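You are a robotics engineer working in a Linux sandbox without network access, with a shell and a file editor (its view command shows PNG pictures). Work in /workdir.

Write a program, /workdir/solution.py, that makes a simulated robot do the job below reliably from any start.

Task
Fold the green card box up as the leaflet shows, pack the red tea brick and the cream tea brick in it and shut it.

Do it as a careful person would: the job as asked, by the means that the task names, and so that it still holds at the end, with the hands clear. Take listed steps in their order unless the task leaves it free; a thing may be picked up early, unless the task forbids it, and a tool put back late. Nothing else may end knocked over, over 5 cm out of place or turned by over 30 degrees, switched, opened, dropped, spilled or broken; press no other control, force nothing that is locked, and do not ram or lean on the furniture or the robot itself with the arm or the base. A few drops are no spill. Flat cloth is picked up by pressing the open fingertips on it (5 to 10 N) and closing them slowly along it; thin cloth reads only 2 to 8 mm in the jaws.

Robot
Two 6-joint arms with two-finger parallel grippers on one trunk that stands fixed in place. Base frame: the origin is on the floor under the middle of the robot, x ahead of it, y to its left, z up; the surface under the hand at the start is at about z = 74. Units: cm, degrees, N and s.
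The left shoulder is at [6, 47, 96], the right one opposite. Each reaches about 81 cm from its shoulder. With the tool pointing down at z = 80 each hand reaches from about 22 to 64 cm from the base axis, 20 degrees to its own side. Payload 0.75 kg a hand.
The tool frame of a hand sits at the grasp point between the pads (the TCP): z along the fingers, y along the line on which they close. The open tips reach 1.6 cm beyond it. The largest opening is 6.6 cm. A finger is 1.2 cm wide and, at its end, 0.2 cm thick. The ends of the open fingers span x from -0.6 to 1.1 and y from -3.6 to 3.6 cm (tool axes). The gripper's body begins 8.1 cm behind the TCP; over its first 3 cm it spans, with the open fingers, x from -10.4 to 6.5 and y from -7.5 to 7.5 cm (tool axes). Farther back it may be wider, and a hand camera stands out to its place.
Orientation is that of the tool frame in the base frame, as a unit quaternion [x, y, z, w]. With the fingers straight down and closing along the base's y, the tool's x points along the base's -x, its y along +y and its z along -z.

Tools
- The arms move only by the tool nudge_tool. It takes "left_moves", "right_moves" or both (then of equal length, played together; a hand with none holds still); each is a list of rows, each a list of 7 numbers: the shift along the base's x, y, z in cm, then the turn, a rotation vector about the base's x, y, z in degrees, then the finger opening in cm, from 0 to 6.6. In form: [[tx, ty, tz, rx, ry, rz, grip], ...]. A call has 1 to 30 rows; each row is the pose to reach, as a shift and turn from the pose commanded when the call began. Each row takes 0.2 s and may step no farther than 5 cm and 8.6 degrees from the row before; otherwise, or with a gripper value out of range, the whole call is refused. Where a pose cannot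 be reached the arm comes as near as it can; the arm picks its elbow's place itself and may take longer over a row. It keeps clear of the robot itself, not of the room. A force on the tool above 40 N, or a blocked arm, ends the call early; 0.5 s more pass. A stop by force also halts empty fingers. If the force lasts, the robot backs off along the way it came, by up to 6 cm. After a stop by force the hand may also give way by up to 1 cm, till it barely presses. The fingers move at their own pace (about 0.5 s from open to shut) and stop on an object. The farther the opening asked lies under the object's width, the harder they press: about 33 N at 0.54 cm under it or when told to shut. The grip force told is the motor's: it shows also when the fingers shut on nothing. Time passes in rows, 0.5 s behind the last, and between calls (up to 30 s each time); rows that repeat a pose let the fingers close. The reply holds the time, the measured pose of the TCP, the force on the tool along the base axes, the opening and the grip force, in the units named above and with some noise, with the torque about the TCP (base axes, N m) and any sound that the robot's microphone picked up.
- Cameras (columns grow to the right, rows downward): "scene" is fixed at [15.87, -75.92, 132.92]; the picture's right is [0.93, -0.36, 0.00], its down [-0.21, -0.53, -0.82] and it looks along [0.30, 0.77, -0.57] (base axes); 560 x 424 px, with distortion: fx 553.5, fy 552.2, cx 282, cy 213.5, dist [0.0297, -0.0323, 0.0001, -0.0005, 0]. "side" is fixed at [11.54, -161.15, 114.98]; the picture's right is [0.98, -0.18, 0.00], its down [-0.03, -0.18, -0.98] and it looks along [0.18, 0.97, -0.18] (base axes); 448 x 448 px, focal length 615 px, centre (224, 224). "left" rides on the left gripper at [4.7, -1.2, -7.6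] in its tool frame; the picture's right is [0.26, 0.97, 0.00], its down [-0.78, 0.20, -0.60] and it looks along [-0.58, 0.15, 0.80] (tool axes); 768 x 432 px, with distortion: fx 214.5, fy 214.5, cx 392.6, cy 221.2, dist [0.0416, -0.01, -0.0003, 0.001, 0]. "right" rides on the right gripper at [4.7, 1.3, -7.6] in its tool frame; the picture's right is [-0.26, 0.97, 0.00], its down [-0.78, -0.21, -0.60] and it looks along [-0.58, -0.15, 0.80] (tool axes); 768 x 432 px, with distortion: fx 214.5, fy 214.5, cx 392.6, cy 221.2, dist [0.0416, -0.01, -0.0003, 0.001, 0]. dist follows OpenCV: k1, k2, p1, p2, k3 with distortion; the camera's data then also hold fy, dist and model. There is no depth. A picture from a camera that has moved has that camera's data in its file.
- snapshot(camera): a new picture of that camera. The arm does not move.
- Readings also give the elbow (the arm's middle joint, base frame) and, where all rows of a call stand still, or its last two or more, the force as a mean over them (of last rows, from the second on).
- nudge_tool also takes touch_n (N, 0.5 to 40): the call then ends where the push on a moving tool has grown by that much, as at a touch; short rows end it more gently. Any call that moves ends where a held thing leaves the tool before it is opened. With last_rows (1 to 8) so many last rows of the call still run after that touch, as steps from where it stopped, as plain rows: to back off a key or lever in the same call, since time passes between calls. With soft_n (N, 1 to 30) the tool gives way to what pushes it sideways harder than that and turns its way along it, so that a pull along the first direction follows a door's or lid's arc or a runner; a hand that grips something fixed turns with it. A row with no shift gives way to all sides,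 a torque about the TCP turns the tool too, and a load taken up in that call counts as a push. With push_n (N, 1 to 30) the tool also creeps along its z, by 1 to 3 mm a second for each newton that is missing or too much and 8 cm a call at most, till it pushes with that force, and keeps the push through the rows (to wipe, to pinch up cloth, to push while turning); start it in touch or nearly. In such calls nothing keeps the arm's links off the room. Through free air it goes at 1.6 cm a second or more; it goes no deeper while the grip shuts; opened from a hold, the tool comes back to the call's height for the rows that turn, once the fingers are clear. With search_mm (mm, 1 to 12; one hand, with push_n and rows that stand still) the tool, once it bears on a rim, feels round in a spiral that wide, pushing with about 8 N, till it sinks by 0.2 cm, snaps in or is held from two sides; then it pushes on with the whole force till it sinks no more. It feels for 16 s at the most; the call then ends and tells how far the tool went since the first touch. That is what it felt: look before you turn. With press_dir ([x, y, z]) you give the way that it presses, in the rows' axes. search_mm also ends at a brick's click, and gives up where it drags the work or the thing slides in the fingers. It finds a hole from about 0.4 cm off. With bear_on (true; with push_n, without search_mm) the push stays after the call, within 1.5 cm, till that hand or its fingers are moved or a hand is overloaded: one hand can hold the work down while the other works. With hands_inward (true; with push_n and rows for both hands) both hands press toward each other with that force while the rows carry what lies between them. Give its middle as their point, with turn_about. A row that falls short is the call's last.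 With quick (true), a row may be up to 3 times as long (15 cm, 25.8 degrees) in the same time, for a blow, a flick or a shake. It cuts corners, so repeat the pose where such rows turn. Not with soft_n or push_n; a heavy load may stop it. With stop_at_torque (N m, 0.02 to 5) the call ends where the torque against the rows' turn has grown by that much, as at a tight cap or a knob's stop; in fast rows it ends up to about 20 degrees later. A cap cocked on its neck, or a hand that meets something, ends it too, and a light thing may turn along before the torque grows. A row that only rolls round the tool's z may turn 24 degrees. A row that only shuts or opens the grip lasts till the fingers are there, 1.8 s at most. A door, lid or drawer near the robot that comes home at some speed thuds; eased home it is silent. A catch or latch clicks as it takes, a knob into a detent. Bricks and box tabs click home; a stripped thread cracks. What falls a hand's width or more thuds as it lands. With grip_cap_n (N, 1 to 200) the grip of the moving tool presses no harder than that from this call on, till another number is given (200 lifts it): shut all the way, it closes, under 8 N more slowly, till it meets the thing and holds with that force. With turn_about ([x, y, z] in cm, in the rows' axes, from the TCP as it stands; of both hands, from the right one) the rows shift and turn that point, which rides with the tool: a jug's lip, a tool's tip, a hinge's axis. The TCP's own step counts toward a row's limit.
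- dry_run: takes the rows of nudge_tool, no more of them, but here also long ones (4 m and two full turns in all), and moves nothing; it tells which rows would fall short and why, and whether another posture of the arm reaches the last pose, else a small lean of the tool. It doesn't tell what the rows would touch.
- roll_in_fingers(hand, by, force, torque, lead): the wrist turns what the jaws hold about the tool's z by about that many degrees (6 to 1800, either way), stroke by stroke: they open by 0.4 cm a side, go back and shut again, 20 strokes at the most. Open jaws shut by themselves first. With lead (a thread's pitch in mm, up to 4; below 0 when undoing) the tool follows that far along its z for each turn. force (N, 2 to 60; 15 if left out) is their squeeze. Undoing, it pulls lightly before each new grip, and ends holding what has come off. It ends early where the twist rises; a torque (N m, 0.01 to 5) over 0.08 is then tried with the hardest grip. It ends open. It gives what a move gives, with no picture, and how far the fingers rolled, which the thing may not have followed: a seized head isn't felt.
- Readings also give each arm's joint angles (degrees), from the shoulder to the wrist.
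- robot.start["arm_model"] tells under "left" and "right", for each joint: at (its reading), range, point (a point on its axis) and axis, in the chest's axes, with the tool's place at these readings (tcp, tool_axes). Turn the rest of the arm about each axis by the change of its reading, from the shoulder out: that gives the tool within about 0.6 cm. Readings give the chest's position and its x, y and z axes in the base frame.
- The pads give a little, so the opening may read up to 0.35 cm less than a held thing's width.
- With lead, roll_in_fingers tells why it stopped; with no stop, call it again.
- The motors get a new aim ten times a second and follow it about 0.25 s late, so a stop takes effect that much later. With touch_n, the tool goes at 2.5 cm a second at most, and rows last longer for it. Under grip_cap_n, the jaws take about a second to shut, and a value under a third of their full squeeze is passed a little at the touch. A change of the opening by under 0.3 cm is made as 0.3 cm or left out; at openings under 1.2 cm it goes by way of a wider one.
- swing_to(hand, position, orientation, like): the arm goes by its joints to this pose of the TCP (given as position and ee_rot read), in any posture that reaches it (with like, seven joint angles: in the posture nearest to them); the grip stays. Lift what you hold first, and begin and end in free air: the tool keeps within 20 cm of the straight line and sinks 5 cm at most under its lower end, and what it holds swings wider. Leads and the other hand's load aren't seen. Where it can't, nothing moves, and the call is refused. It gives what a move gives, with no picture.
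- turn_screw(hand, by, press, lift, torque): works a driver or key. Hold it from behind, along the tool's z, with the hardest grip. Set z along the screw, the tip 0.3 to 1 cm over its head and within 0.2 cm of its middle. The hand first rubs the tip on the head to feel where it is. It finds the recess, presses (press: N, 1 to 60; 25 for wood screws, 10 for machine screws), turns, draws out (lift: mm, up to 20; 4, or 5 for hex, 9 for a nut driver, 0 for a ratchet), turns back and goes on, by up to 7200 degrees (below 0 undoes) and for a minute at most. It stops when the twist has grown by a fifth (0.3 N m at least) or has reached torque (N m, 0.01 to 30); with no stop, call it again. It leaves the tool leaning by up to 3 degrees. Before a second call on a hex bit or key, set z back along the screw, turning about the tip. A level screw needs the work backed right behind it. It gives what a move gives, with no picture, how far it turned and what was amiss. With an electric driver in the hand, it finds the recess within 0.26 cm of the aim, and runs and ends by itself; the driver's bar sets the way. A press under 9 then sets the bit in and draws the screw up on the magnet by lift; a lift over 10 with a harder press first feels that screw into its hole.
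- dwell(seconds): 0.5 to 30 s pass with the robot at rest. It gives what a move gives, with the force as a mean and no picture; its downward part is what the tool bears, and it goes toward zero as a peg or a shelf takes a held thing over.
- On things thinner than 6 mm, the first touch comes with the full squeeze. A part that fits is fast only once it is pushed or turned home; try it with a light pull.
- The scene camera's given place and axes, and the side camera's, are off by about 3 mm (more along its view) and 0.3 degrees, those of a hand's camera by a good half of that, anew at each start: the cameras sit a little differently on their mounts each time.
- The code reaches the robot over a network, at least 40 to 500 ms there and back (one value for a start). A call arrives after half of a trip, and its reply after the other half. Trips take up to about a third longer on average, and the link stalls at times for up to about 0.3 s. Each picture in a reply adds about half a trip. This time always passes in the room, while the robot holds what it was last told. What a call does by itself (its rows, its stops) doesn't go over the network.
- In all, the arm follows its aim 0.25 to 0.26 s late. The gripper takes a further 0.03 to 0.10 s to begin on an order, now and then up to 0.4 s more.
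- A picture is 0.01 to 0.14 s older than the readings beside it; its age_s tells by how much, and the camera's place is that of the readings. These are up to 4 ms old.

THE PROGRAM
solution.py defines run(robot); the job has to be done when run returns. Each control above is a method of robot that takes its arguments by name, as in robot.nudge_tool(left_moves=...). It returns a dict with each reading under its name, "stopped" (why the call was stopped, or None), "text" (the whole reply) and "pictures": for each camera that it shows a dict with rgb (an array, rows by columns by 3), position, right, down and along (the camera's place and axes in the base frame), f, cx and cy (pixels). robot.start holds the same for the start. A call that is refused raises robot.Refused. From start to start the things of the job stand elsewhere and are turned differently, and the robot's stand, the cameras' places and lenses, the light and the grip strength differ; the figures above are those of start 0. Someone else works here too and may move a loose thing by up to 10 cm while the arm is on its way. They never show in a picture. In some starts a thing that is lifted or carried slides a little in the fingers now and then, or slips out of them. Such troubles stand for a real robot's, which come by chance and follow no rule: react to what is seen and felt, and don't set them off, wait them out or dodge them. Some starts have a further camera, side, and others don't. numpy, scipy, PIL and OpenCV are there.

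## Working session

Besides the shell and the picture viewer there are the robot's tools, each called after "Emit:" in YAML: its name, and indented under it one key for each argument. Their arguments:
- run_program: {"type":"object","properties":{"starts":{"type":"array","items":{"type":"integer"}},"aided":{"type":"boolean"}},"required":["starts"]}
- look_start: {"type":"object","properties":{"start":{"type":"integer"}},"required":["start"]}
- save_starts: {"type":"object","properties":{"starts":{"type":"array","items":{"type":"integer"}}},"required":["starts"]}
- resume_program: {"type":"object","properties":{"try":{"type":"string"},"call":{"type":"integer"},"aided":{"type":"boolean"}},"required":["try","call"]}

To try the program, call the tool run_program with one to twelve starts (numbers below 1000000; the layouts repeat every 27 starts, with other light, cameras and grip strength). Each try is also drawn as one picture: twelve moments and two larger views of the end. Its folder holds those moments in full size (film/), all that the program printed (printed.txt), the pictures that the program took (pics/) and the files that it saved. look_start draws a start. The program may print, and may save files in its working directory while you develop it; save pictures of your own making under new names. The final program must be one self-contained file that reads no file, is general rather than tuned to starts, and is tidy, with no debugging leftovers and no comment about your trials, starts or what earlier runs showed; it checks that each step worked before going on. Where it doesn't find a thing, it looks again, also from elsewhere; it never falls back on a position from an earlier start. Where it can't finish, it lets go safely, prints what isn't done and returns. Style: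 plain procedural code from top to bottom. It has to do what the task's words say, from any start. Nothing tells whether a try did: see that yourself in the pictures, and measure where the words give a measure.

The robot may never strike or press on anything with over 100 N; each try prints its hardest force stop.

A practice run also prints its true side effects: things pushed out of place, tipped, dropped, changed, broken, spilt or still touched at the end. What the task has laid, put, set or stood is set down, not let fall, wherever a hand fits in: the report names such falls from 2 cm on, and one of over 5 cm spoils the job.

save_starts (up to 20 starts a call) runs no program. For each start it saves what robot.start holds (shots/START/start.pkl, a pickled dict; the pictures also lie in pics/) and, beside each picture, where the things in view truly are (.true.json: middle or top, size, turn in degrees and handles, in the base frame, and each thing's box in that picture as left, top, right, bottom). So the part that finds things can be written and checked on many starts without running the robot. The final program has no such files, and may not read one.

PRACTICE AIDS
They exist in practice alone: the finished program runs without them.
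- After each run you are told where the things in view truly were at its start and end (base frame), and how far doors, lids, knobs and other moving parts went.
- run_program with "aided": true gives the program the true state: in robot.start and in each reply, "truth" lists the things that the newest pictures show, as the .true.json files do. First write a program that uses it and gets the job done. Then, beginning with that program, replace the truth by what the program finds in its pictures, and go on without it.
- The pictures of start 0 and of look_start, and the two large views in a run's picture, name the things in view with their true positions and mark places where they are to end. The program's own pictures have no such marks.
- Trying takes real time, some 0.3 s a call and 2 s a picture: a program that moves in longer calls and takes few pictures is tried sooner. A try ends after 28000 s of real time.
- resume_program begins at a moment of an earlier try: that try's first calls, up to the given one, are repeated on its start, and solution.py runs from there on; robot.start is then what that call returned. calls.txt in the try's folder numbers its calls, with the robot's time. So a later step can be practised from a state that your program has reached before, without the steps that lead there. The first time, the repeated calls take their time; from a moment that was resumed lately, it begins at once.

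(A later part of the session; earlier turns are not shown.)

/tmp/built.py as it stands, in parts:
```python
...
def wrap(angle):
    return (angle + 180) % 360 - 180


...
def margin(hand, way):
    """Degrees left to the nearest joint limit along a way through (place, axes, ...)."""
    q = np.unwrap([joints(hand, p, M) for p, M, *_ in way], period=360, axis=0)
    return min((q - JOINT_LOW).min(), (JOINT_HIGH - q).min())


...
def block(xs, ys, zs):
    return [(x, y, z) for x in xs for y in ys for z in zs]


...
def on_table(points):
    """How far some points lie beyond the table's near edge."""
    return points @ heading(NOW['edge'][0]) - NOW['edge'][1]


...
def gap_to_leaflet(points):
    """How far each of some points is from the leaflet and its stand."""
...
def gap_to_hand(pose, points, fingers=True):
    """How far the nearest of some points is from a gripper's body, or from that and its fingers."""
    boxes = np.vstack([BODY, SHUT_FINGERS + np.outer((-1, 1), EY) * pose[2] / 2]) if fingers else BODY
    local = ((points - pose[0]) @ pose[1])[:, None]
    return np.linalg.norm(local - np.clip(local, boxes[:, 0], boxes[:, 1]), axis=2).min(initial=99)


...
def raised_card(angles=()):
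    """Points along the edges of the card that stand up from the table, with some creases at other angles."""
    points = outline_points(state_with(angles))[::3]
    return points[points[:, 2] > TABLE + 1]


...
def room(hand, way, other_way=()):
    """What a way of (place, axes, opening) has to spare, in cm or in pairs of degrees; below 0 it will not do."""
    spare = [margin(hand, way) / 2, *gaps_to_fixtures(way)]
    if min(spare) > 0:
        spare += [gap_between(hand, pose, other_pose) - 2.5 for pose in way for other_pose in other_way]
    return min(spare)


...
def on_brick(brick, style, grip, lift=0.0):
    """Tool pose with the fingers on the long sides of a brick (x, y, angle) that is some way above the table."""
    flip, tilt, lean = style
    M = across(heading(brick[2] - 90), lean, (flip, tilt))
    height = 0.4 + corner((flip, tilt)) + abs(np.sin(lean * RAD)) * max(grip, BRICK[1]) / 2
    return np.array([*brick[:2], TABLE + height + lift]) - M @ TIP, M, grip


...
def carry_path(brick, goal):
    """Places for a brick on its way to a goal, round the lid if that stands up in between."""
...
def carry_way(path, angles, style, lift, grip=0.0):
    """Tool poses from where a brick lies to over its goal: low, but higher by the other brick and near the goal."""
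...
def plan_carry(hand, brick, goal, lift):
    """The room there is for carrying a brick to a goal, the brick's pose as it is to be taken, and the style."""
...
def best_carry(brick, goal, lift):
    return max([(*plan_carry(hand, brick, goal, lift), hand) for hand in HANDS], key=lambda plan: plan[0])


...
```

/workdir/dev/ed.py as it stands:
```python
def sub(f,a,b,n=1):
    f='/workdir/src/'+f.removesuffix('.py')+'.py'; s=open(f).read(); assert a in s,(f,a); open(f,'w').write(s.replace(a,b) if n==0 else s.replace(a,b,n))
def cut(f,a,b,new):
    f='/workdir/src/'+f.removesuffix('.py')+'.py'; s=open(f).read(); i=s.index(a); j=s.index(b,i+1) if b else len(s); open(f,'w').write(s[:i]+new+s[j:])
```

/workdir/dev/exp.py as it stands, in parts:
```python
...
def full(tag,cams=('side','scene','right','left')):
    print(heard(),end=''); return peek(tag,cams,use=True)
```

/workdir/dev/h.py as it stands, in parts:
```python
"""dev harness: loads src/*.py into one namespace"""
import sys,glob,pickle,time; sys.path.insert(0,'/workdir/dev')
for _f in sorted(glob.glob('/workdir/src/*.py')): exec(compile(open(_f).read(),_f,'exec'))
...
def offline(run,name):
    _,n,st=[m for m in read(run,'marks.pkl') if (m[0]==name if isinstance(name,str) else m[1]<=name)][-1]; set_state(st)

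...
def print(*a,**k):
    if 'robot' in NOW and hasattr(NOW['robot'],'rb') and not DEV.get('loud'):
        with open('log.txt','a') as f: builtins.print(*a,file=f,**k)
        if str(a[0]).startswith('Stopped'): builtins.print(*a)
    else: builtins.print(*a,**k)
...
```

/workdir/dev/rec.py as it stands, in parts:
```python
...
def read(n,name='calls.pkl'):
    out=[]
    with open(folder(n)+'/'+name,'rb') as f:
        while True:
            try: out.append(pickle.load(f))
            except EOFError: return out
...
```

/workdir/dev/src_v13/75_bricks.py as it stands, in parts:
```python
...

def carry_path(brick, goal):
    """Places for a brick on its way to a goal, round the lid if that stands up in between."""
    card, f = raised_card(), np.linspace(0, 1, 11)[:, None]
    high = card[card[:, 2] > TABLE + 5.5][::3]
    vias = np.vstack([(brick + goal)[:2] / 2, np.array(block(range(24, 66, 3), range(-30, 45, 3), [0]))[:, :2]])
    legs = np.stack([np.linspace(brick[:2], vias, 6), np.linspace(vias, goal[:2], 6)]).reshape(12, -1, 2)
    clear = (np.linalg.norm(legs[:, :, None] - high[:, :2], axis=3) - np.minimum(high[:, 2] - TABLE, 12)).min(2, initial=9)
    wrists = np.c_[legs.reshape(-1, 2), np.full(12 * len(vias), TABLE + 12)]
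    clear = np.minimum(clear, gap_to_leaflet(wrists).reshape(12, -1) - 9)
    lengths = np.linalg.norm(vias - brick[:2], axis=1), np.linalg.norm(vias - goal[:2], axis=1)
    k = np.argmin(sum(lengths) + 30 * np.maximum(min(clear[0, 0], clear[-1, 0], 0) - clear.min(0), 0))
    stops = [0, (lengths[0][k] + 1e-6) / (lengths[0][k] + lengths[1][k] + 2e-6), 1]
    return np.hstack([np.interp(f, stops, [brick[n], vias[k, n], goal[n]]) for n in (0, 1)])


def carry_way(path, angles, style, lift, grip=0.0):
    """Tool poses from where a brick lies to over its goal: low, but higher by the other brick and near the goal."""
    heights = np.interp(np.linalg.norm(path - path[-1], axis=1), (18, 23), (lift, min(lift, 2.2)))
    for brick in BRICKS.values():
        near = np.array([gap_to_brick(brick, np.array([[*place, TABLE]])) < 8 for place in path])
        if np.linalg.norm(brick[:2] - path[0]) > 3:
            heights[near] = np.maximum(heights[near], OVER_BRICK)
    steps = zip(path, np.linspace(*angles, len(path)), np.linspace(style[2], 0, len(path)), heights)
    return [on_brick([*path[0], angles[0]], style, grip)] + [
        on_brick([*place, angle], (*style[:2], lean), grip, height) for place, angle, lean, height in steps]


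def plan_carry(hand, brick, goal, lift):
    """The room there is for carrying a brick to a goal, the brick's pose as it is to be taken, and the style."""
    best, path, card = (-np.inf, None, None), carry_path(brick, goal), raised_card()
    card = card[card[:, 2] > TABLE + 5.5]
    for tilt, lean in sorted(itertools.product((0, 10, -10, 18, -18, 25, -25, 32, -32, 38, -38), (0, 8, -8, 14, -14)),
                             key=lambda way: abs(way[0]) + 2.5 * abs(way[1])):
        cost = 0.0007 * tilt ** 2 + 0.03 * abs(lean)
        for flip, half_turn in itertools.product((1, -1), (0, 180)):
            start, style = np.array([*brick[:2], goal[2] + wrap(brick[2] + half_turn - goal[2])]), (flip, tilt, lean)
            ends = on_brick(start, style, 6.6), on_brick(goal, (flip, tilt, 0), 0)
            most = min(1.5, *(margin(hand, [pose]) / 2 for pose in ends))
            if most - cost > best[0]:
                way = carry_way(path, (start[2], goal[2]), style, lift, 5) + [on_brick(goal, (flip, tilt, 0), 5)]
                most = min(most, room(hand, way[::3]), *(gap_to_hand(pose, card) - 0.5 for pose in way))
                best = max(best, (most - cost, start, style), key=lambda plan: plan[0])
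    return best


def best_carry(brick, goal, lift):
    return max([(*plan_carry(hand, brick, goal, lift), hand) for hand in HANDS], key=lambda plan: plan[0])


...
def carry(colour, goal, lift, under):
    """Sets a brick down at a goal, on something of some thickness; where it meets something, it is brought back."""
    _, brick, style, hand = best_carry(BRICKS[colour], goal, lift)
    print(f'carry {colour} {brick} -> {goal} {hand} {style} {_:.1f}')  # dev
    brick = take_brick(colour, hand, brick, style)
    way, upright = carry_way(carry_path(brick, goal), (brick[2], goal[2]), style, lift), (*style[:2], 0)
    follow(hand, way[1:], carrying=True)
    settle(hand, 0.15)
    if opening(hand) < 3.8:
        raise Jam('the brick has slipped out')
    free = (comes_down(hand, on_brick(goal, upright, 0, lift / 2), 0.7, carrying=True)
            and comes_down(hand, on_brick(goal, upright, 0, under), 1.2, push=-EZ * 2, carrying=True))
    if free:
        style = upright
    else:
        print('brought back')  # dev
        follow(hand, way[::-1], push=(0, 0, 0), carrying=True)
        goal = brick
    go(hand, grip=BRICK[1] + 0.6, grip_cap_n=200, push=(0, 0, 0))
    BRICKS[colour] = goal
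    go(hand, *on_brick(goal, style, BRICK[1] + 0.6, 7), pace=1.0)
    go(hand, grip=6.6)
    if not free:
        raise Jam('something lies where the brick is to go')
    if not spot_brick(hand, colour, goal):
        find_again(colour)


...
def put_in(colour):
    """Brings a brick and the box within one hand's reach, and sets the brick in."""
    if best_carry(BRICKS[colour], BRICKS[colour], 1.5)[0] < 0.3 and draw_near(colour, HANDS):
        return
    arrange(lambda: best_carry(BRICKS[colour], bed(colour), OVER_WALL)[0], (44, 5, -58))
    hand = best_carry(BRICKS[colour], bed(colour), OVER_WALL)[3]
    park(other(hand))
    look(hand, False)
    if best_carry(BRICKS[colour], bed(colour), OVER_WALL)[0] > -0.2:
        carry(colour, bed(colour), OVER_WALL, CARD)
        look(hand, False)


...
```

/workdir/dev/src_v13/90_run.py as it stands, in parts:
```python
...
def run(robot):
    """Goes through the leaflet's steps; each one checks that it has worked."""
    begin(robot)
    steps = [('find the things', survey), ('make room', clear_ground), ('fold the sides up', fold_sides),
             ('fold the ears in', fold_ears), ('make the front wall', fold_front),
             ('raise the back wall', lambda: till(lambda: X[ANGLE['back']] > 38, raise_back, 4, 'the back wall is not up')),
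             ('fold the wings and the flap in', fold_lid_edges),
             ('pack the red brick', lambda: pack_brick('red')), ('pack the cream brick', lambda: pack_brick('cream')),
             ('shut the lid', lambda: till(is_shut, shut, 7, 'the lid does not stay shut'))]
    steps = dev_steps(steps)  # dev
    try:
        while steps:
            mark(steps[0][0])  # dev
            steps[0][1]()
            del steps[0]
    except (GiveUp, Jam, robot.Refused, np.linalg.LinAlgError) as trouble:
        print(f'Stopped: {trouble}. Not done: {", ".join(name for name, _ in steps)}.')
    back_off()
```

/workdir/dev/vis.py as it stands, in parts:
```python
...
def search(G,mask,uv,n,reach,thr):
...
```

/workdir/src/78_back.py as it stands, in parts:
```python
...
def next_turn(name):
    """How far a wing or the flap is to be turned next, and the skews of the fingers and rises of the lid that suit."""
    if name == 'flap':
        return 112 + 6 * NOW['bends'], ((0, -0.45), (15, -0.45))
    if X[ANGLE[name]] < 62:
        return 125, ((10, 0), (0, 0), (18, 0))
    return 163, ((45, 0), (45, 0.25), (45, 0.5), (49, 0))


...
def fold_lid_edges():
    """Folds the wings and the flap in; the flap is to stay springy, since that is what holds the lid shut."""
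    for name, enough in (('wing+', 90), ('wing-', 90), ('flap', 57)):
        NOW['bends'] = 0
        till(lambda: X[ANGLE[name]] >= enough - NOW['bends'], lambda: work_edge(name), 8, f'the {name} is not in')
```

```bash
cd /workdir && for d in runs/101_start*; do echo "$d"; sed -n '/edge flap/,/mark pack the red/p' $d/log.txt | cut -c1-150 | grep -v "mark"; done; grep -c "edge wing" runs/101_start*/log.txt; grep -h "JAM\|Looking again\|tight" runs/101_start*/log.txt | cut -c1-150 | sort | uniq -c | sort -rn | head -30
```

```text
runs/101_start216
edge flap 112 1.5 (-1, 0, -0.45)
#539 l 183/243 unmet top d(0.0,-0.2,-0.2) at(44.9,6.1,-73) tilt (2, 74.4)
#545 roll flap got 0.2->0.2 want 112 miss [-0.38 -0.03 -0.23] is 110
#552 l 117/149 d(-0.3,0.2,-0.1) flap=65 be+=87
runs/101_start219
edge flap 112 1.5 (-1, 0, -0.45)
#502 l 207/269 d(1.3,-1.4,-0.1) at(44.9,4.9,-72) tilt (2, 74.4)
#509 roll flap got 0.19->0.19 want 112 miss [-0.79  0.32  0.64] is 106
#516 l 137/154 d(0.9,-0.4,0.1) at(44.5,5.7,-71) flap=60[65] w+=92[88]
runs/101_start222
edge flap 112 1.4 (-1, 15, -0.45)
#557 r 128/131
#563 l 168/191 d(0.7,-0.9,-1.2) flap=-30 tilt (2, 74.3)
#570 roll flap got 0.19->0.19 want 112 miss [-0.09  0.17  0.32] is 108
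#577 l 148/162 d(0.5,-0.5,-0.5) flap=63
runs/101_start223
edge flap 112 1.3 (-1, 0, -0.45)
#605 l 188/212 d(0.3,-0.9,-1.1) top=86[83] back=38 tilt (2, 74.4)
#611 roll flap got 0.2->0.2 want 112 miss [-0.23  0.02 -0.28] is 110
#618 l 149/172 d(0.2,-0.6,-0.8) flap=64
runs/101_start224
edge flap 112 1.6 (-1, 0, -0.45)
#560 l 167/200 unmet top d(-0.0,-0.3,-0.3) tilt (2, 74.4)
#565 roll flap got 0.2->0.2 want 112 miss [-0.15  0.13 -0.05] is 110
#572 l 129/151 d(0.1,0.1,-0.2) inner=93[97] flap=64[58]
runs/101_start228
edge flap 112 1.7 (-1, 0, -0.45)
#542 l 160/205 unmet top d(0.4,-0.9,-0.1) at(45.4,2.5,-73) tilt (2, 74.3)
#548 roll flap got 0.19->0.19 want 112 miss [-0.67  0.36  0.18] is 109
#555 l 151/178 unmet w+ d(-0.0,-0.2,0.5) flap=62 w+=92[87]
#557 l 213/263
runs/101_start233
edge flap 112 1.5 (-1, 0, -0.45)
#567 l 196/245 d(1.5,-1.3,-0.3) at(45.7,4.3,-70) flap=-29[-21] tilt (2, 74.4)
#574 roll flap got 0.18->0.18 want 112 miss [-0.64  0.29  0.48] is 107
#581 l 146/177 d(1.0,-0.2,0.2) at(45.4,4.9,-69) flap=61 w+=95[88]
runs/101_start235
edge flap 112 1.5 (-1, 0, -0.45)
#515 l 136/144 d(1.0,-0.2,0.5) tilt (2, 74.3)
#520 roll flap got 0.18->0.18 want 112 miss [-0.17  0.1  -0.01] is 110
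#527 l 113/146 d(0.7,0.0,1.2) flap=64[59]
runs/101_start237
edge flap 112 1.5 (-1, 0, -0.45)
#558 l 169/181 d(0.5,-1.1,-0.7) back=39 flap=-31 tilt (2, 74.4)
#565 roll flap got 0.19->0.19 want 112 miss [-0.54  0.2   0.3 ] is 108
#572 l 171/177 d(0.3,-0.4,-0.2) flap=62
runs/101_start242
edge flap 112 1.5 (-1, 0, -0.45)
#516 l 115/132
#522 roll flap got 0.19->0.19 want 112 miss [-0.13  0.06  0.2 ] is 112
#529 l 134/167 back=35 flap=65[52]
edge flap 118 1.5 (1, 0, -0.45)
#535 l 221/284 d(1.0,-0.2,-0.4) back=35[31] flap=65[59]
#541 roll flap got 0.19->0.19 want 118 miss [ 0.06 -0.06  0.11] is 119
#548 l 195/243 flap=70[54]
edge flap 124 1.5 (1, 0, -0.45)
#554 l 186/261 at(44.5,6.5,-72) back=30
#560 roll flap got 0.19->0.19 want 124 miss [0.39 0.01 0.21] is 125
#567 l 174/239 d(0.9,-0.2,0.4) flap=74[49]
edge flap 130 1.5 (1, 0, -0.45)
#573 l 204/255 back=23
#580 roll flap got 0.27->0.38 want 130 miss [ 1.5  -0.05  1.34] is 150
#587 l 133/190 flap=84[60]
runs/101_start216/log.txt:4
runs/101_start219/log.txt:4
runs/101_start222/log.txt:4
runs/101_start223/log.txt:5
runs/101_start224/log.txt:4
runs/101_start228/log.txt:4
runs/101_start233/log.txt:4
runs/101_start235/log.txt:4
runs/101_start237/log.txt:4
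runs/101_start242/log.txt:4
      1 Looking again: the box has been moved.
      1 Looking again: stopped in row 8 (right hand): the held thing left the tool; the commanded pose is now the measured one.
      1 Looking again: stopped in row 5 (left hand): the held thing left the tool; the commanded pose is now the measured one.
      1 Looking again: stopped in row 5 (left hand): the force on the tool passed its limit at 40 N (the readings are from after the stop); the commanded pose
      1 Looking again: stopped in row 11 (right hand): the held thing left the tool; the commanded pose is now the measured one.
      1 Looking again: a finger has landed on something.
      1 JAM 640 the cream brick is not in the box
      1 JAM 600 the red brick is not in the box
      1 JAM 595 the red brick is not in the box
      1 JAM 593 the red brick is not in the box
      1 JAM 578 the red brick is not in the box
      1 JAM 161 the side- is not up
```

```bash
cd /workdir && cat src/45_room.py; sed -n '/^def scan/,/^def update/p' src/40_see.py; sed -n '/^def update/,$p' src/40_see.py
```

```text
# ---------------------------------------------------------------- keeping clear

PLATE = np.array([17.0, 83.0])  # how far ahead and how high the robot's own stand reaches
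BODY = np.array([[(-1.5, -4.0, -8.1), (3.0, 4.0, -4.5)], [(-3.0, -7.5, -11.0), (3.0, 7.5, -8.1)],
                 [(-3.0, -4.0, -23.0), (3.0, 4.0, -11.0)], [(-10.4, -2.5, -14.5), (-3.0, 2.5, -8.6)],
                 [(3.0, -2.8, -12.0), (6.5, 2.8, -7.4)]])
BODY_POINTS = np.array([point for low, high in BODY for point in block(*np.linspace(low, high, 3).T)])
SHUT_FINGERS = np.array([[(-0.5, -1.0, -1.0), (1.4, 1.0, 0.5)], [(-1.0, -1.8, -3.0), (2.1, 1.8, -1.0)],
                         [(-1.4, -2.5, -8.1), (3.0, 2.5, -3.0)]])
TIP = np.array([0.35, 0.0, 1.74])  # the fingers' ends in tool axes, when shut
BRICK = np.array([9.0, 4.4, 1.7])


def other(hand):
    return HANDS[1 - HANDS.index(hand)]


def tip_of(side, grip):
    """The end of one finger's inner face, in tool axes."""
    return TIP + EY * side * grip / 2


def tips(way):
    return np.array([p + M @ tip_of(side, grip) for p, M, grip in way for side in (1, -1)])


def gap_to_hand(pose, points, fingers=True):
    """How far the nearest of some points is from a gripper's body, or from that and its fingers."""
    boxes = np.vstack([BODY, SHUT_FINGERS + np.outer((-1, 1), EY) * pose[2] / 2]) if fingers else BODY
    local = ((points - pose[0]) @ pose[1])[:, None]
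    return np.linalg.norm(local - np.clip(local, boxes[:, 0], boxes[:, 1]), axis=2).min(initial=99)


def gap_to_brick(brick, points):
    """How far the nearest of some points is from a brick on the table."""
    local = np.abs((points - [*brick[:2], TABLE]) @ turn(EZ * brick[2]))
    return np.linalg.norm(np.maximum(local - BRICK * [0.5, 0.5, 1], 0), axis=1).min()


def gap_to_things(points, but=None):
    """How far the nearest of some points is from the leaflet and the bricks."""
    return min([gap_to_leaflet(points).min()] + [gap_to_brick(BRICKS[colour], points) for colour in BRICKS if colour != but])


def raised_card(angles=()):
    """Points along the edges of the card that stand up from the table, with some creases at other angles."""
    points = outline_points(state_with(angles))[::3]
    return points[points[:, 2] > TABLE + 1]


def forearm(hand, pose):
    return np.linspace(*chain(hand, joints(hand, *pose[:2]))[3][2:4], 7)


def gap_between(hand, pose, other_pose):
    """How far apart the two arms are."""
    poses = {hand: pose, other(hand): other_pose}
    bodies = [np.vstack([poses[name][0] + BODY_POINTS @ poses[name][1].T, tips([poses[name]])]) for name in HANDS]
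    links = [forearm(name, poses[name]) for name in HANDS]
    return min(np.linalg.norm(links[0][:, None] - links[1], axis=2).min() - 7,
               *(min(gap_to_hand(poses[name], bodies[1 - k], False), gap_to_hand(poses[name], links[1 - k], False) - 3.5)
                 for k, name in enumerate(HANDS)))


def gaps_to_fixtures(way):
    """What a way has to spare toward the robot's stand, the table and the leaflet."""
    points = np.vstack([p + BODY_POINTS @ M.T for p, M, _ in way])
    return [np.linalg.norm(np.maximum(points[:, ::2] - PLATE, 0), axis=1).min() - 2.2, points[:, 2].min() - TABLE - 0.8,
            gap_to_leaflet(np.vstack([points, tips(way)])).min() - 1.5]


def room(hand, way, other_way=()):
    """What a way of (place, axes, opening) has to spare, in cm or in pairs of degrees; below 0 it will not do."""
    spare = [margin(hand, way) / 2, *gaps_to_fixtures(way)]
    if min(spare) > 0:
        spare += [gap_between(hand, pose, other_pose) - 2.5 for pose in way for other_pose in other_way]
    return min(spare)


def gaps(hand, pose, card):
    """What a pose in free air has to spare toward each kind of thing."""
    return np.array([*gaps_to_fixtures([pose]), gap_between(hand, pose, aimed(other(hand))) - 2.5,
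                     gap_to_hand(pose, card) - 1.5, tips([pose])[:, 2].min() - TABLE - 3])
def scan(view, state, k, others):
    """The angle of the k-th crease that fits a picture best, while some other creases are in doubt too."""
    spread = np.sqrt(np.diag(COV)[3:17])
    lowest = -35 if NAMES[k + 1] == 'flap' else 0
    angles = np.arange(max(X[3 + k] - 3 * spread[k], lowest), min(X[3 + k] + 3 * spread[k], 125), 2.5)
    state, scores = state.copy(), []
    for angle in angles:
        state[3 + k] = angle
        _, pixels, normal, change = edges_in_view(view, state, MOVED_BY[:, k])
        reach = np.minimum(2.5 + np.abs(change[:, 3 + k]) + np.abs(change[:, 3:17]) @ (spread * others), 30)
        offset, found = find_edges(view, pixels, normal, reach) if len(pixels) else (0, 0)
        scores.append(np.sum(found * (1.5 - (offset / reach) ** 2) - 0.5) - 2 * ((angle - X[3 + k]) / spread[k]) ** 2)
    return angles[np.argmax(scores)] if scores else X[3 + k]


def match(view, guess, doubts):
    """Fits the panels whose place is known well, and then finds the others, from the base outward."""
    loose = np.diag(COV)[3:17] > 6 ** 2
    scale = np.ones(len(X))
    scale[3:17][loose] = 5 / np.sqrt(np.diag(doubts)[3:17][loose])
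    doubts = doubts * scale * scale[:, None]
    result = fit(view, guess, ~MOVED_BY[:, loose].any(1), doubts)
    if loose.any():
        state = result[0].copy()
        for k in np.flatnonzero(loose):
            loose[k] = False
            state[3 + k] = scan(view, state, k, loose)
        result = fit(view, state, np.ones(len(NAMES), bool), doubts * 0.5)
    return result


def merit(result):
    return 1.5 * result[2].sum() - 0.5 * result[3].sum()


def accept(result):
    """Takes a fit over as what is known, if enough of its edges were met."""
    good = result[2].sum() > max(0.55 * result[3].sum(), 25)
    if good:
        X[:], COV[:] = result[0], (result[1] + result[1].T) / 2
        NOW['unmet'] = [name for name, met, sought in zip(NAMES, *result[2:]) if name != 'base' and met < 0.35 * sought - 4]
    NOW['fit'] = result[2], result[3]  # dev
    return good


def update(view, distance=0, angle=0):
def update(view, distance=0, angle=0):
    """Improves what is known by a picture, if the model fits it; if it fits badly, the box is also sought further off."""
    chance, spread, results = np.random.default_rng(0), np.linalg.cholesky(COV), []
    for k in range(8):
        guess = X + (spread @ chance.normal(size=len(X)) if k else 0)
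        guess[3:17] = X[3:17]
        results.append(match(view, guess, COV))
        if results[-1][2].sum() > 0.8 * results[-1][3].sum():
            return accept(max(results, key=merit))
    return accept(max(results + (seek_box(view, distance, angle) if distance else []), key=merit))


def sight_fingertips(view):
    """Learns how a hand's camera sits on its mount from the outline of the open fingertips in a picture."""
    hand, mount = view['name'], MOUNT[view['name']]
    dark = dict(green=0.5 - cv2.GaussianBlur(view['rgb'].mean(2).astype('f4'), (0, 0), 0.7) / 510, hidden=0 * view['hidden'])
    p, M = chain(hand, view['joints'][hand] + X[OFFSET[hand]])[:2]
    f = np.linspace(0.2, 0.8, 6)[:, None, None]
    corners = np.array([(FINGERTIP + EY * view['opening'] / 2) * [1, side, 1] for side in (1, -1)])
    points = p + np.vstack([ends[:-1] * (1 - f) + ends[1:] * f for ends in corners]).reshape(-1, 3) @ M.T
    course = np.vstack([np.diff(ends, axis=0) * side + 0 * f for ends, side in zip(corners, (1, -1))]).reshape(-1, 3) @ M.T
    state, weight = X.copy(), np.linalg.inv(COV)
    for reach in (12, 7, 4, 3):
        camera = camera_pose(view, state)
        pixels = project(view, camera, points)
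        gradient = (project(view, camera, points[:, None] + 0.01 * np.eye(3)) - pixels[:, None]) / 0.01
        normal = np.einsum('ni,nij->nj', course, gradient)[:, ::-1] * [-1, 1]
        normal /= np.linalg.norm(normal, axis=1, keepdims=True)
        pull, change = np.einsum('nij,nj->ni', gradient, normal), np.zeros((len(points), len(X)))
        change[:, mount] = -np.hstack([np.cross(points, pull), pull]) @ camera[2][:, mount]
        offset, found = find_edges(dark, pixels, normal, np.full(len(points), float(reach)))
        step, info = robust_step(change, offset, found, reach / 4, weight, state - X)
        state = state + step
    if (found & (np.abs(offset - change @ step) < 1)).mean() > 0.7:
        X[:], COV[:] = state, np.linalg.inv((info + info.T) / 2)


def doubt(index, by):
    """Allows for a change in part of the state."""
    index = np.arange(len(X))[index]
    COV[index, index] += np.square(by)


# ---------------------------------------------------------------- finding things on the table

CELL = 0.5


def level_cells(middle, half, height, cell=CELL):
    steps = np.arange(-half, half + cell / 2, cell)
    x, y = np.meshgrid(middle[0] + steps, middle[1] + steps)
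    return np.stack([x, y, np.full_like(x, height)], -1)


def from_above(view, image, cells):
    """A picture laid onto level cells, and which of these it shows."""
    pixels, seen = in_sight(view, camera_pose(view, X), cells.reshape(-1, 3))
    pixels = pixels.reshape(*cells.shape[:2], 2).astype('f4')
    return cv2.remap(image, pixels[..., 0], pixels[..., 1], cv2.INTER_LINEAR), seen.reshape(cells.shape[:2])


def matches(image, cells, pattern, angles):
    """For each angle the best fit of a pattern, turned about its middle, to an image on cells: score, x, y, angle."""
    half, rows = len(pattern) // 2, []
    for angle in angles:
        turned = cv2.warpAffine(pattern, cv2.getRotationMatrix2D((half, half), -float(angle), 1), pattern.shape)
        _, score, _, (column, row) = cv2.minMaxLoc(cv2.matchTemplate(image, turned, cv2.TM_CCORR))
        rows.append([score, *cells[row + half, column + half, :2], angle])
    return np.array(rows)


def seek_box(view, distance, angle):
    """Fits of the box to a picture where its outline is found, up to some distance and angle from where it should be."""
    eye, near, wide = camera_pose(view, X)[0], level_cells(X, 32, TABLE), level_cells(X, 32 + distance, TABLE)
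    shape = np.isfinite(cast(panel_frames(X), eye, near.reshape(-1, 3) - eye)[0]).reshape(near.shape[:2]).astype('f4')
    green, seen = from_above(view, np.clip((view['green'] - 0.13) / 0.06, -1, 1) * (view['rgb'].max(2) > 45), wide)
    found = matches((green * seen).astype('f4'), wide, shape - cv2.GaussianBlur(shape, (0, 0), 3),
                    np.arange(-angle, angle, 3))
    peaks = found[found[:, 0] >= maximum_filter1d(found[:, 0], 9)]
    before, results = (X.copy(), COV.copy()), []
    COV[:3], COV[:, :3] = 0, 0
    doubt(slice(0, 3), (1.5, 1.5, 3))
    for _, x, y, change in peaks[np.argsort(-peaks[:, 0])][:3]:
        X[:3] = x, y, wrap(before[0][2] + change)
        results.append(match(view, X, COV))
    X[:], COV[:] = before
    return results


def find_box(views):
    """Seeks the box all over the table."""
    if not any(accept(max(seek_box(view, 25, 180), key=merit)) for view in views):
        raise GiveUp('the box is not to be seen')
```

```bash
cd /workdir && cat > dev/t19.py <<'EOF'
import sys,glob,re; sys.path.insert(0,'/workdir/dev')
import h
from h import *
for d in sorted(glob.glob('runs/094_*')+glob.glob('runs/101_*')+glob.glob('runs/09[0-2]_*')):
    try: L=open(d+'/log.txt').read()
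    except: continue
    i=L.find('mark pack the red')
    if i<0: continue
    n=int(re.search(r'call (\d+)',L[i:])[1])
    m=re.search(r'carry red \[(.*?)\] -> \[(.*?)\] (\w+) (\(.*?\))',L[i:])
    if not m: continue
    a,b=np.array(m[1].split(),float),np.array(m[2].split(),float)
    run=d.split('/')[1]; run=f"{int(run[:3])}_{run[9:]}"
    offline(run,'pack the red brick')
    X[:3]=*(b[:2]-ray(b[2]-90)*BEDS['red']),b[2]-90
    path=carry_path(a,b)
    c=BRICKS['cream']
    dist=np.linalg.norm(path-c[:2],axis=1)
    slips=re.findall(r'row (\d+) \(\w+ hand\): the held thing left',L[i:])
    print(run,int(run.split('_')[1])%27,m[3],a.round(0),'cream',c.round(0),'min',dist.min().round(1),'n<7:',(dist<7).sum(),'slips',slips)
EOF
python3 dev/t19.py; sed -n '/^def find_brick/,$p' src/42_find.py
```

```text
92_134 26 right [ 54. -15.  51.] cream [ 63.  17. 142.] min 26.1 n<7: 0 slips []
94_180 18 right [ 56. -36. -24.] cream [ 35. -24. 259.] min 16.3 n<7: 0 slips []
94_185 23 right [ 47. -35.   4.] cream [ 45. -24. 150.] min 0.7 n<7: 3 slips []
94_186 24 right [ 36. -26. -21.] cream [ 54. -30. 146.] min 19.1 n<7: 0 slips []
94_190 1 right [  37.  -29. -101.] cream [ 59. -33.  60.] min 22.5 n<7: 0 slips []
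94_193 4 right [ 45. -24. -76.] cream [ 57. -32. 355.] min 14.5 n<7: 0 slips []
94_196 7 right [ 58. -13.   8.] cream [ 62. -20. 206.] min 8.7 n<7: 0 slips []
94_201 12 left [ 36.  38. 163.] cream [ 55.  11. 231.] min 2.6 n<7: 3 slips []
94_204 15 right [ 42. -27. -70.] cream [ 58. -27. 267.] min 15.7 n<7: 0 slips []
94_206 17 right [ 57. -14.  74.] cream [ 46. -16.  37.] min 9.5 n<7: 0 slips []
94_208 19 right [ 54. -12.  37.] cream [ 61. -17. 220.] min 8.5 n<7: 0 slips []
94_215 26 right [ 54. -15.  51.] cream [ 63.  17. 143.] min 26.0 n<7: 0 slips []
101_216 0 right [ 38. -31.  -3.] cream [ 57. -31.  45.] min 18.8 n<7: 0 slips []
101_219 3 right [ 49. -25. -33.] cream [ 64. -21. 185.] min 15.5 n<7: 0 slips []
101_222 6 right [54. -7. 58.] cream [ 58. -12.  39.] min 6.8 n<7: 1 slips []
101_223 7 right [ 58. -13.   7.] cream [ 62. -20. 206.] min 8.6 n<7: 0 slips []
101_224 8 right [ 60. -18. -24.] cream [ 48. -16. 217.] min 7.9 n<7: 0 slips ['8']
101_228 12 left [ 34.  39. 158.] cream [ 54. -13. 216.] min 22.9 n<7: 0 slips ['5']
101_233 17 right [ 57. -14.  74.] cream [ 46. -16.  38.] min 10.0 n<7: 0 slips []
101_235 19 right [ 55. -12.  36.] cream [ 61. -17. 220.] min 7.7 n<7: 0 slips []
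101_237 21 right [ 60. -18.  28.] cream [ 52. -14.  35.] min 4.2 n<7: 4 slips ['11']
101_242 26 right [ 54. -15.  51.] cream [ 63.  17. 143.] min 22.6 n<7: 0 slips []
def find_brick(view, colour, middle, half, cell):
    """The place near some middle that looks most like a brick of a colour: score, x, y and angle."""
    rgb, cells = view['rgb'].astype('f4') + 20, level_cells(middle, half + 6, TABLE + BRICK[2], cell)
    red = rgb[..., 0] / rgb[..., 1]
    image, seen = from_above(view, np.log(red if colour == 'red' else rgb[..., 2]), cells)
    tint = cv2.blur(from_above(view, red, cells)[0], (round(2 / cell),) * 2)
    detail = cv2.GaussianBlur(image, (0, 0), 0.7) - cv2.GaussianBlur(image, (0, 0), 3)
    detail *= (seen & ((tint > 1.25) if colour == 'red' else (tint > 0.8) & (tint < 1.3))) / (
        cv2.GaussianBlur(np.abs(detail), (0, 0), 5) + 0.012)
    found = matches(detail, cells, brick_print(cell), np.arange(0, 360, 40 * cell))
    angle = found[found[:, 0].argmax(), 3]
    found = matches(detail, cells, brick_print(cell), angle + np.linspace(-30, 30, 7) * cell)
    return found[found[:, 0].argmax()]


def map_table(views):
    """Notes where the green floor was seen, and the near edge of the table, where the floor gives way to it."""
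    cells = level_cells((45, 0), 55, TABLE)
    count, light = np.zeros((2, *cells.shape[:2]), 'f4')
    for view in views:
        green, seen = from_above(view, view['green'], cells)
        seen &= (np.linalg.norm(cells - view['place'], axis=2) < 90) & (from_above(view, view['rgb'].max(2), cells)[0] > 45)
        eye = camera_pose(view, X)[0]
        card = np.isfinite(cast(panel_frames(X), eye, cells.reshape(-1, 3) - eye)[0]).reshape(seen.shape)
        seen = cv2.erode((seen & ~card).astype('u1'), np.ones((5, 5)))
        count, light = count + seen, light + seen * np.clip((0.12 - green) / 0.04, -1, 1)
    vote = light / np.maximum(count, 1)
    rise = [cv2.Sobel(vote, -1, *order) * cv2.erode((count > 0).astype('u1'), np.ones((3, 3))) for order in ((1, 0), (0, 1))]
    edges = []
    for azimuth in range(-80, 81):
        depth, normal = cells @ heading(azimuth), heading(azimuth)
        sums = np.bincount((depth[depth > 0] / CELL).astype(int), (rise[0] * normal[0] + rise[1] * normal[1])[depth > 0])
        sums = np.convolve(sums[:90], [1, 2, 2, 2, 1], 'same')
        edges.append((sums.max(), azimuth, (sums.argmax() + 0.5) * CELL))
    NOW['edge'] = max(edges)[1:]
    NOW['floor'] = cells[vote < -0.5, :2]


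def on_table(points):
    """How far some points lie beyond the table's near edge."""
    return points @ heading(NOW['edge'][0]) - NOW['edge'][1]


# the leaflet's green drawings, and white places between them: along its foot, and up its board
DRAWINGS = [(-15, 22.4), (-4.7, 23.1), (5.3, 23.1), (15.2, 23.1), (-15, 14.6), (-5, 14), (4.5, 13.8), (15.1, 14.5),
            (-10.2, 5.5), (10, 4.9)]
MARGINS = [(-10, 23), (0.3, 23), (10.2, 23), (-10, 14.5), (-0.2, 14), (9.8, 14), (-18, 5), (0, 5), (18, 5), (-10, 18.5)]
LEAFLET_LEAN, LEAFLET_SIZE = 28, np.array([21.0, 19.0, 26.5])


def find_leaflet(views):
    """Notes the middle of the leaflet's foot and the way it faces from."""
    along, up = np.array(DRAWINGS + MARGINS).T
    signs = np.repeat([1, -1], 10)
    greens = [cv2.GaussianBlur(np.clip(view['green'], 0.02, 0.15), (0, 0), 2) for view in views]
    best = (-np.inf, np.array([65, 15, TABLE]), NOW['edge'][0])
    for half, cell, angles in ((45, 1.5, np.arange(-32, 33, 4)), (2, 0.5, np.arange(-4, 5))):
        feet, middle = level_cells(best[1], half, TABLE, cell).reshape(-1, 3), best[2]
        for azimuth in middle + angles:
            board = heading(azimuth) * np.sin(LEAFLET_LEAN * RAD) + EZ * np.cos(LEAFLET_LEAN * RAD)
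            points = feet[:, None] + along[:, None] * heading(azimuth - 90) + up[:, None] * board
            score = np.zeros(len(feet))
            for view, green in zip(views, greens):
                values, seen = from_above(view, green, points)
                seen &= ((view['place'] - feet) @ np.cross(heading(azimuth - 90), board) > 8)[:, None]
                mean = (values * seen).sum(1, keepdims=True) / np.maximum(seen.sum(1, keepdims=True), 1)
                score += ((values - mean) * seen) @ signs
            best = max(best, (score.max(), feet[score.argmax()], azimuth), key=lambda row: row[0])
    NOW['leaflet'] = best[1:]
    NOW['score'] = best[0]  # dev


def gap_to_leaflet(points):
    """How far each of some points is from the leaflet and its stand."""
    foot, azimuth = NOW['leaflet']
    depth, along, height = np.moveaxis((points - foot) @ turn(EZ * azimuth), -1, 0)
    cos, sin = ray(LEAFLET_LEAN)
    return np.max([np.abs(along) - LEAFLET_SIZE[0], depth - LEAFLET_SIZE[1], height - LEAFLET_SIZE[2],
                   height * sin - depth * cos], axis=0)
```

```bash
cd /workdir && cat > /tmp/e.py <<'EOF'
import sys; sys.path.insert(0,'/workdir/dev')
from ed import *
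f='75_bricks'
cut(f,'def carry_path(','def carry_way(','''def shortfall(clear):
    """For each of some ways, by how much it comes too close to a thing, and closer than its ends must."""
    return np.maximum(min(clear[0, 0], clear[-1, 0], 0) - clear.min(0), 0)


def carry_paths(hand, brick, goal):
    """Places for a brick on its way to a goal, round the lid: on a way that skirts the other brick, and on the shortest."""
    card, f = raised_card(), np.linspace(0, 1, 11)[:, None]
    high = card[card[:, 2] > TABLE + 5.5][::3]
    vias = np.vstack([(brick + goal)[:2] / 2, np.array(block(range(24, 66, 3), range(-30, 45, 3), [0]))[:, :2]])
    legs = np.stack([np.linspace(brick[:2], vias, 6), np.linspace(vias, goal[:2], 6)]).reshape(12, -1, 2)
    wrists = np.dstack([legs, np.full(legs.shape[:2], TABLE + 12)])
    clear = (np.linalg.norm(legs[:, :, None] - high[:, :2], axis=3) - np.minimum(high[:, 2] - TABLE, 12)).min(2, initial=9)
    out, back = np.linalg.norm(vias - brick[:2], axis=1), np.linalg.norm(vias - goal[:2], axis=1)
    cost = out + back + 30 * shortfall(np.minimum(clear, gap_to_leaflet(wrists) - 9))
    cost += 30 * shortfall(on_table(wrists) - 4)
    reach = 66 - np.linalg.norm(legs - ARM[hand]['shoulder'][:2], axis=2)
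    skirting = cost + sum(8 * shortfall(np.linalg.norm(legs - lying[:2], axis=2) - 8) + 8 * shortfall(reach)
                          for lying in BRICKS.values() if np.linalg.norm((lying - brick)[:2]) > 3)
    return [np.hstack([np.interp(f, [0, (out[k] + 1e-6) / (out[k] + back[k] + 2e-6), 1], [brick[n], vias[k, n], goal[n]])
                       for n in (0, 1)]) for k in dict.fromkeys((skirting.argmin(), cost.argmin()))]


''')
cut(f,'def plan_carry(','def best_carry(','''def plan_carry(hand, brick, goal, lift):
    """The room there is for carrying a brick to a goal, the brick's pose as it is to be taken, the style and the path."""
    best, paths, card = (-np.inf, None, None, None), carry_paths(hand, brick, goal), raised_card()
    card = card[card[:, 2] > TABLE + 5.5]
    for tilt, lean in sorted(itertools.product((0, 10, -10, 18, -18, 25, -25, 32, -32, 38, -38), (0, 8, -8, 14, -14)),
                             key=lambda way: abs(way[0]) + 2.5 * abs(way[1])):
        for (k, path), flip, half_turn in itertools.product(enumerate(paths), (1, -1), (0, 180)):
            start, style = np.array([*brick[:2], goal[2] + wrap(brick[2] + half_turn - goal[2])]), (flip, tilt, lean)
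            ends = on_brick(start, style, 6.6), on_brick(goal, (flip, tilt, 0), 0)
            most, cost = min(1.5, *(margin(hand, [pose]) / 2 for pose in ends)), 0.0007 * tilt ** 2 + 0.03 * abs(lean)
            if most - cost - 0.3 * k > best[0]:
                way = carry_way(path, (start[2], goal[2]), style, lift, 5) + [on_brick(goal, (flip, tilt, 0), 5)]
                most = min(most, room(hand, way[::3]), *(gap_to_hand(pose, card) - 0.5 for pose in way))
                best = max(best, (most - cost - 0.3 * k, start, style, path), key=lambda plan: plan[0])
    return best


''')
sub(f,"_, brick, style, hand = best_carry(BRICKS[colour], goal, lift)","_, brick, style, path, hand = best_carry(BRICKS[colour], goal, lift)")
sub(f,'''    way, upright = carry_way(carry_path(brick, goal), (brick[2], goal[2]), style, lift), (*style[:2], 0)
''','''    path = path + np.linspace(brick[:2] - path[0], (0, 0), len(path))
    way, upright = carry_way(path, (brick[2], goal[2]), style, lift), (*style[:2], 0)
''')
sub(f,"hand = best_carry(BRICKS[colour], bed(colour), OVER_WALL)[3]","hand = best_carry(BRICKS[colour], bed(colour), OVER_WALL)[-1]")
f='78_back'
sub(f,"return 112 + 6 * NOW['bends'], ((0, -0.45), (15, -0.45))","return 112, ((0, -0.45), (15, -0.45))")
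sub(f,"('flap', 57))","('flap', 42))")
EOF
python3 /tmp/e.py; python3 - <<'EOF'
s=open('/workdir/dev/t19.py').read()
s=s.replace("path=carry_path(a,b)","t0=time.time(); sp,st,style,path,hand=best_carry(a,b,OVER_WALL); dt=time.time()-t0; paths=carry_paths(hand,a,b)")
s=s.replace("'slips',slips)","len(paths),f'{sp:.2f}',style,'was',m[4],f'{dt:.1f}s', 'len %.0f/%.0f'%tuple(np.linalg.norm(np.diff(p,axis=0),axis=1).sum() for p in (path,paths[-1])))")
open('/workdir/dev/t19.py','w').write(s)
EOF
python3 dev/t19.py; grep -n "carry_path\b\|best_carry\|plan_carry" src/*.py
```

```text
92_134 26 right [ 54. -15.  51.] cream [ 63.  17. 142.] min 26.1 n<7: 0 1 1.40 (-1, 10, 0) was (-1, 10, 0) 0.1s len 23/23
94_180 18 right [ 56. -36. -24.] cream [ 35. -24. 259.] min 16.3 n<7: 0 1 0.56 (1, 10, 0) was (1, 10, 0) 0.2s len 42/42
94_185 23 right [ 47. -35.   4.] cream [ 45. -24. 150.] min 8.1 n<7: 0 2 1.25 (1, 10, 0) was (1, 10, 0) 0.3s len 45/39
94_186 24 right [ 36. -26. -21.] cream [ 54. -30. 146.] min 19.1 n<7: 0 1 1.20 (1, 10, 0) was (1, 10, 0) 0.1s len 30/30
94_190 1 right [  37.  -29. -101.] cream [ 59. -33.  60.] min 22.5 n<7: 0 1 1.42 (1, 10, 0) was (1, 10, 0) 0.1s len 33/33
94_193 4 right [ 45. -24. -76.] cream [ 57. -32. 355.] min 14.5 n<7: 0 1 1.07 (1, 10, 0) was (1, 10, 0) 0.2s len 27/27
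94_196 7 right [ 58. -13.   8.] cream [ 62. -20. 206.] min 8.7 n<7: 0 1 1.02 (-1, 10, -8) was (-1, 10, -8) 0.2s len 24/24
94_201 12 left [ 36.  38. 163.] cream [ 55.  11. 231.] min 2.1 n<7: 3 2 1.50 (1, 0, 0) was (1, 0, 0) 0.2s len 55/60
94_204 15 right [ 42. -27. -70.] cream [ 58. -27. 267.] min 15.7 n<7: 0 1 0.82 (1, 10, 0) was (1, 10, 0) 0.2s len 31/31
94_206 17 right [ 57. -14.  74.] cream [ 46. -16.  37.] min 9.5 n<7: 0 1 0.79 (-1, 10, 8) was (-1, 10, 8) 0.2s len 24/24
94_208 19 right [ 54. -12.  37.] cream [ 61. -17. 220.] min 8.5 n<7: 0 1 0.98 (-1, 10, 0) was (-1, 10, 0) 0.2s len 21/21
94_215 26 right [ 54. -15.  51.] cream [ 63.  17. 143.] min 26.0 n<7: 0 1 1.24 (-1, 10, 0) was (-1, 10, 0) 0.2s len 23/23
101_216 0 right [ 38. -31.  -3.] cream [ 57. -31.  45.] min 18.8 n<7: 0 1 1.27 (-1, 18, 0) was (-1, 18, 0) 0.1s len 36/36
101_219 3 right [ 49. -25. -33.] cream [ 64. -21. 185.] min 15.5 n<7: 0 1 1.03 (1, 18, 0) was (1, 18, 0) 0.1s len 31/31
101_222 6 right [54. -7. 58.] cream [ 58. -12.  39.] min 6.8 n<7: 1 1 1.27 (-1, 18, 0) was (-1, 18, 0) 0.1s len 17/17
101_223 7 right [ 58. -13.   7.] cream [ 62. -20. 206.] min 8.6 n<7: 0 1 1.09 (1, 18, 0) was (1, 18, 0) 0.2s len 24/24
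101_224 8 right [ 60. -18. -24.] cream [ 48. -16. 217.] min 6.3 n<7: 2 2 1.22 (-1, 18, 0) was (-1, 18, 0) 0.3s len 30/29
101_228 12 left [ 34.  39. 158.] cream [ 54. -13. 216.] min 22.9 n<7: 0 1 1.50 (1, 0, 0) was (1, 0, 0) 0.1s len 44/44
101_233 17 right [ 57. -14.  74.] cream [ 46. -16.  38.] min 10.0 n<7: 0 1 1.27 (-1, 18, 0) was (-1, 18, 0) 0.2s len 24/24
101_235 19 right [ 55. -12.  36.] cream [ 61. -17. 220.] min 7.7 n<7: 0 1 0.99 (-1, 18, 0) was (-1, 18, 0) 0.2s len 22/22
101_237 21 right [ 60. -18.  28.] cream [ 52. -14.  35.] min 8.0 n<7: 0 2 1.27 (-1, 18, 0) was (-1, 18, 0) 0.3s len 32/29
101_242 26 right [ 54. -15.  51.] cream [ 63.  17. 143.] min 22.6 n<7: 0 1 1.06 (-1, 25, 0) was (-1, 25, 0) 0.2s len 25/25
src/75_bricks.py:80:def plan_carry(hand, brick, goal, lift):
src/75_bricks.py:97:def best_carry(brick, goal, lift):
src/75_bricks.py:98:    return max([(*plan_carry(hand, brick, goal, lift), hand) for hand in HANDS], key=lambda plan: plan[0])
src/75_bricks.py:132:    _, brick, style, path, hand = best_carry(BRICKS[colour], goal, lift)
src/75_bricks.py:176:                and any(plan_carry(hand, brick + step, brick + step, 1.5)[0] > 0.8 for hand in takers)):
src/75_bricks.py:213:    takers = [hand for hand in HANDS if plan_carry(hand, brick, brick, 1.5)[0] > 0.1]
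src/75_bricks.py:218:                    and can_lie(goal, colour, card) and plan_carry(hand, brick, goal, 2.4)[0] > 0.1):
src/75_bricks.py:244:    if best_carry(BRICKS[colour], BRICKS[colour], 1.5)[0] < 0.3 and draw_near(colour, HANDS):
src/75_bricks.py:246:    arrange(lambda: best_carry(BRICKS[colour], bed(colour), OVER_WALL)[0], (44, 5, -58))
src/75_bricks.py:247:    hand = best_carry(BRICKS[colour], bed(colour), OVER_WALL)[-1]
src/75_bricks.py:250:    if best_carry(BRICKS[colour], bed(colour), OVER_WALL)[0] > -0.2:
```

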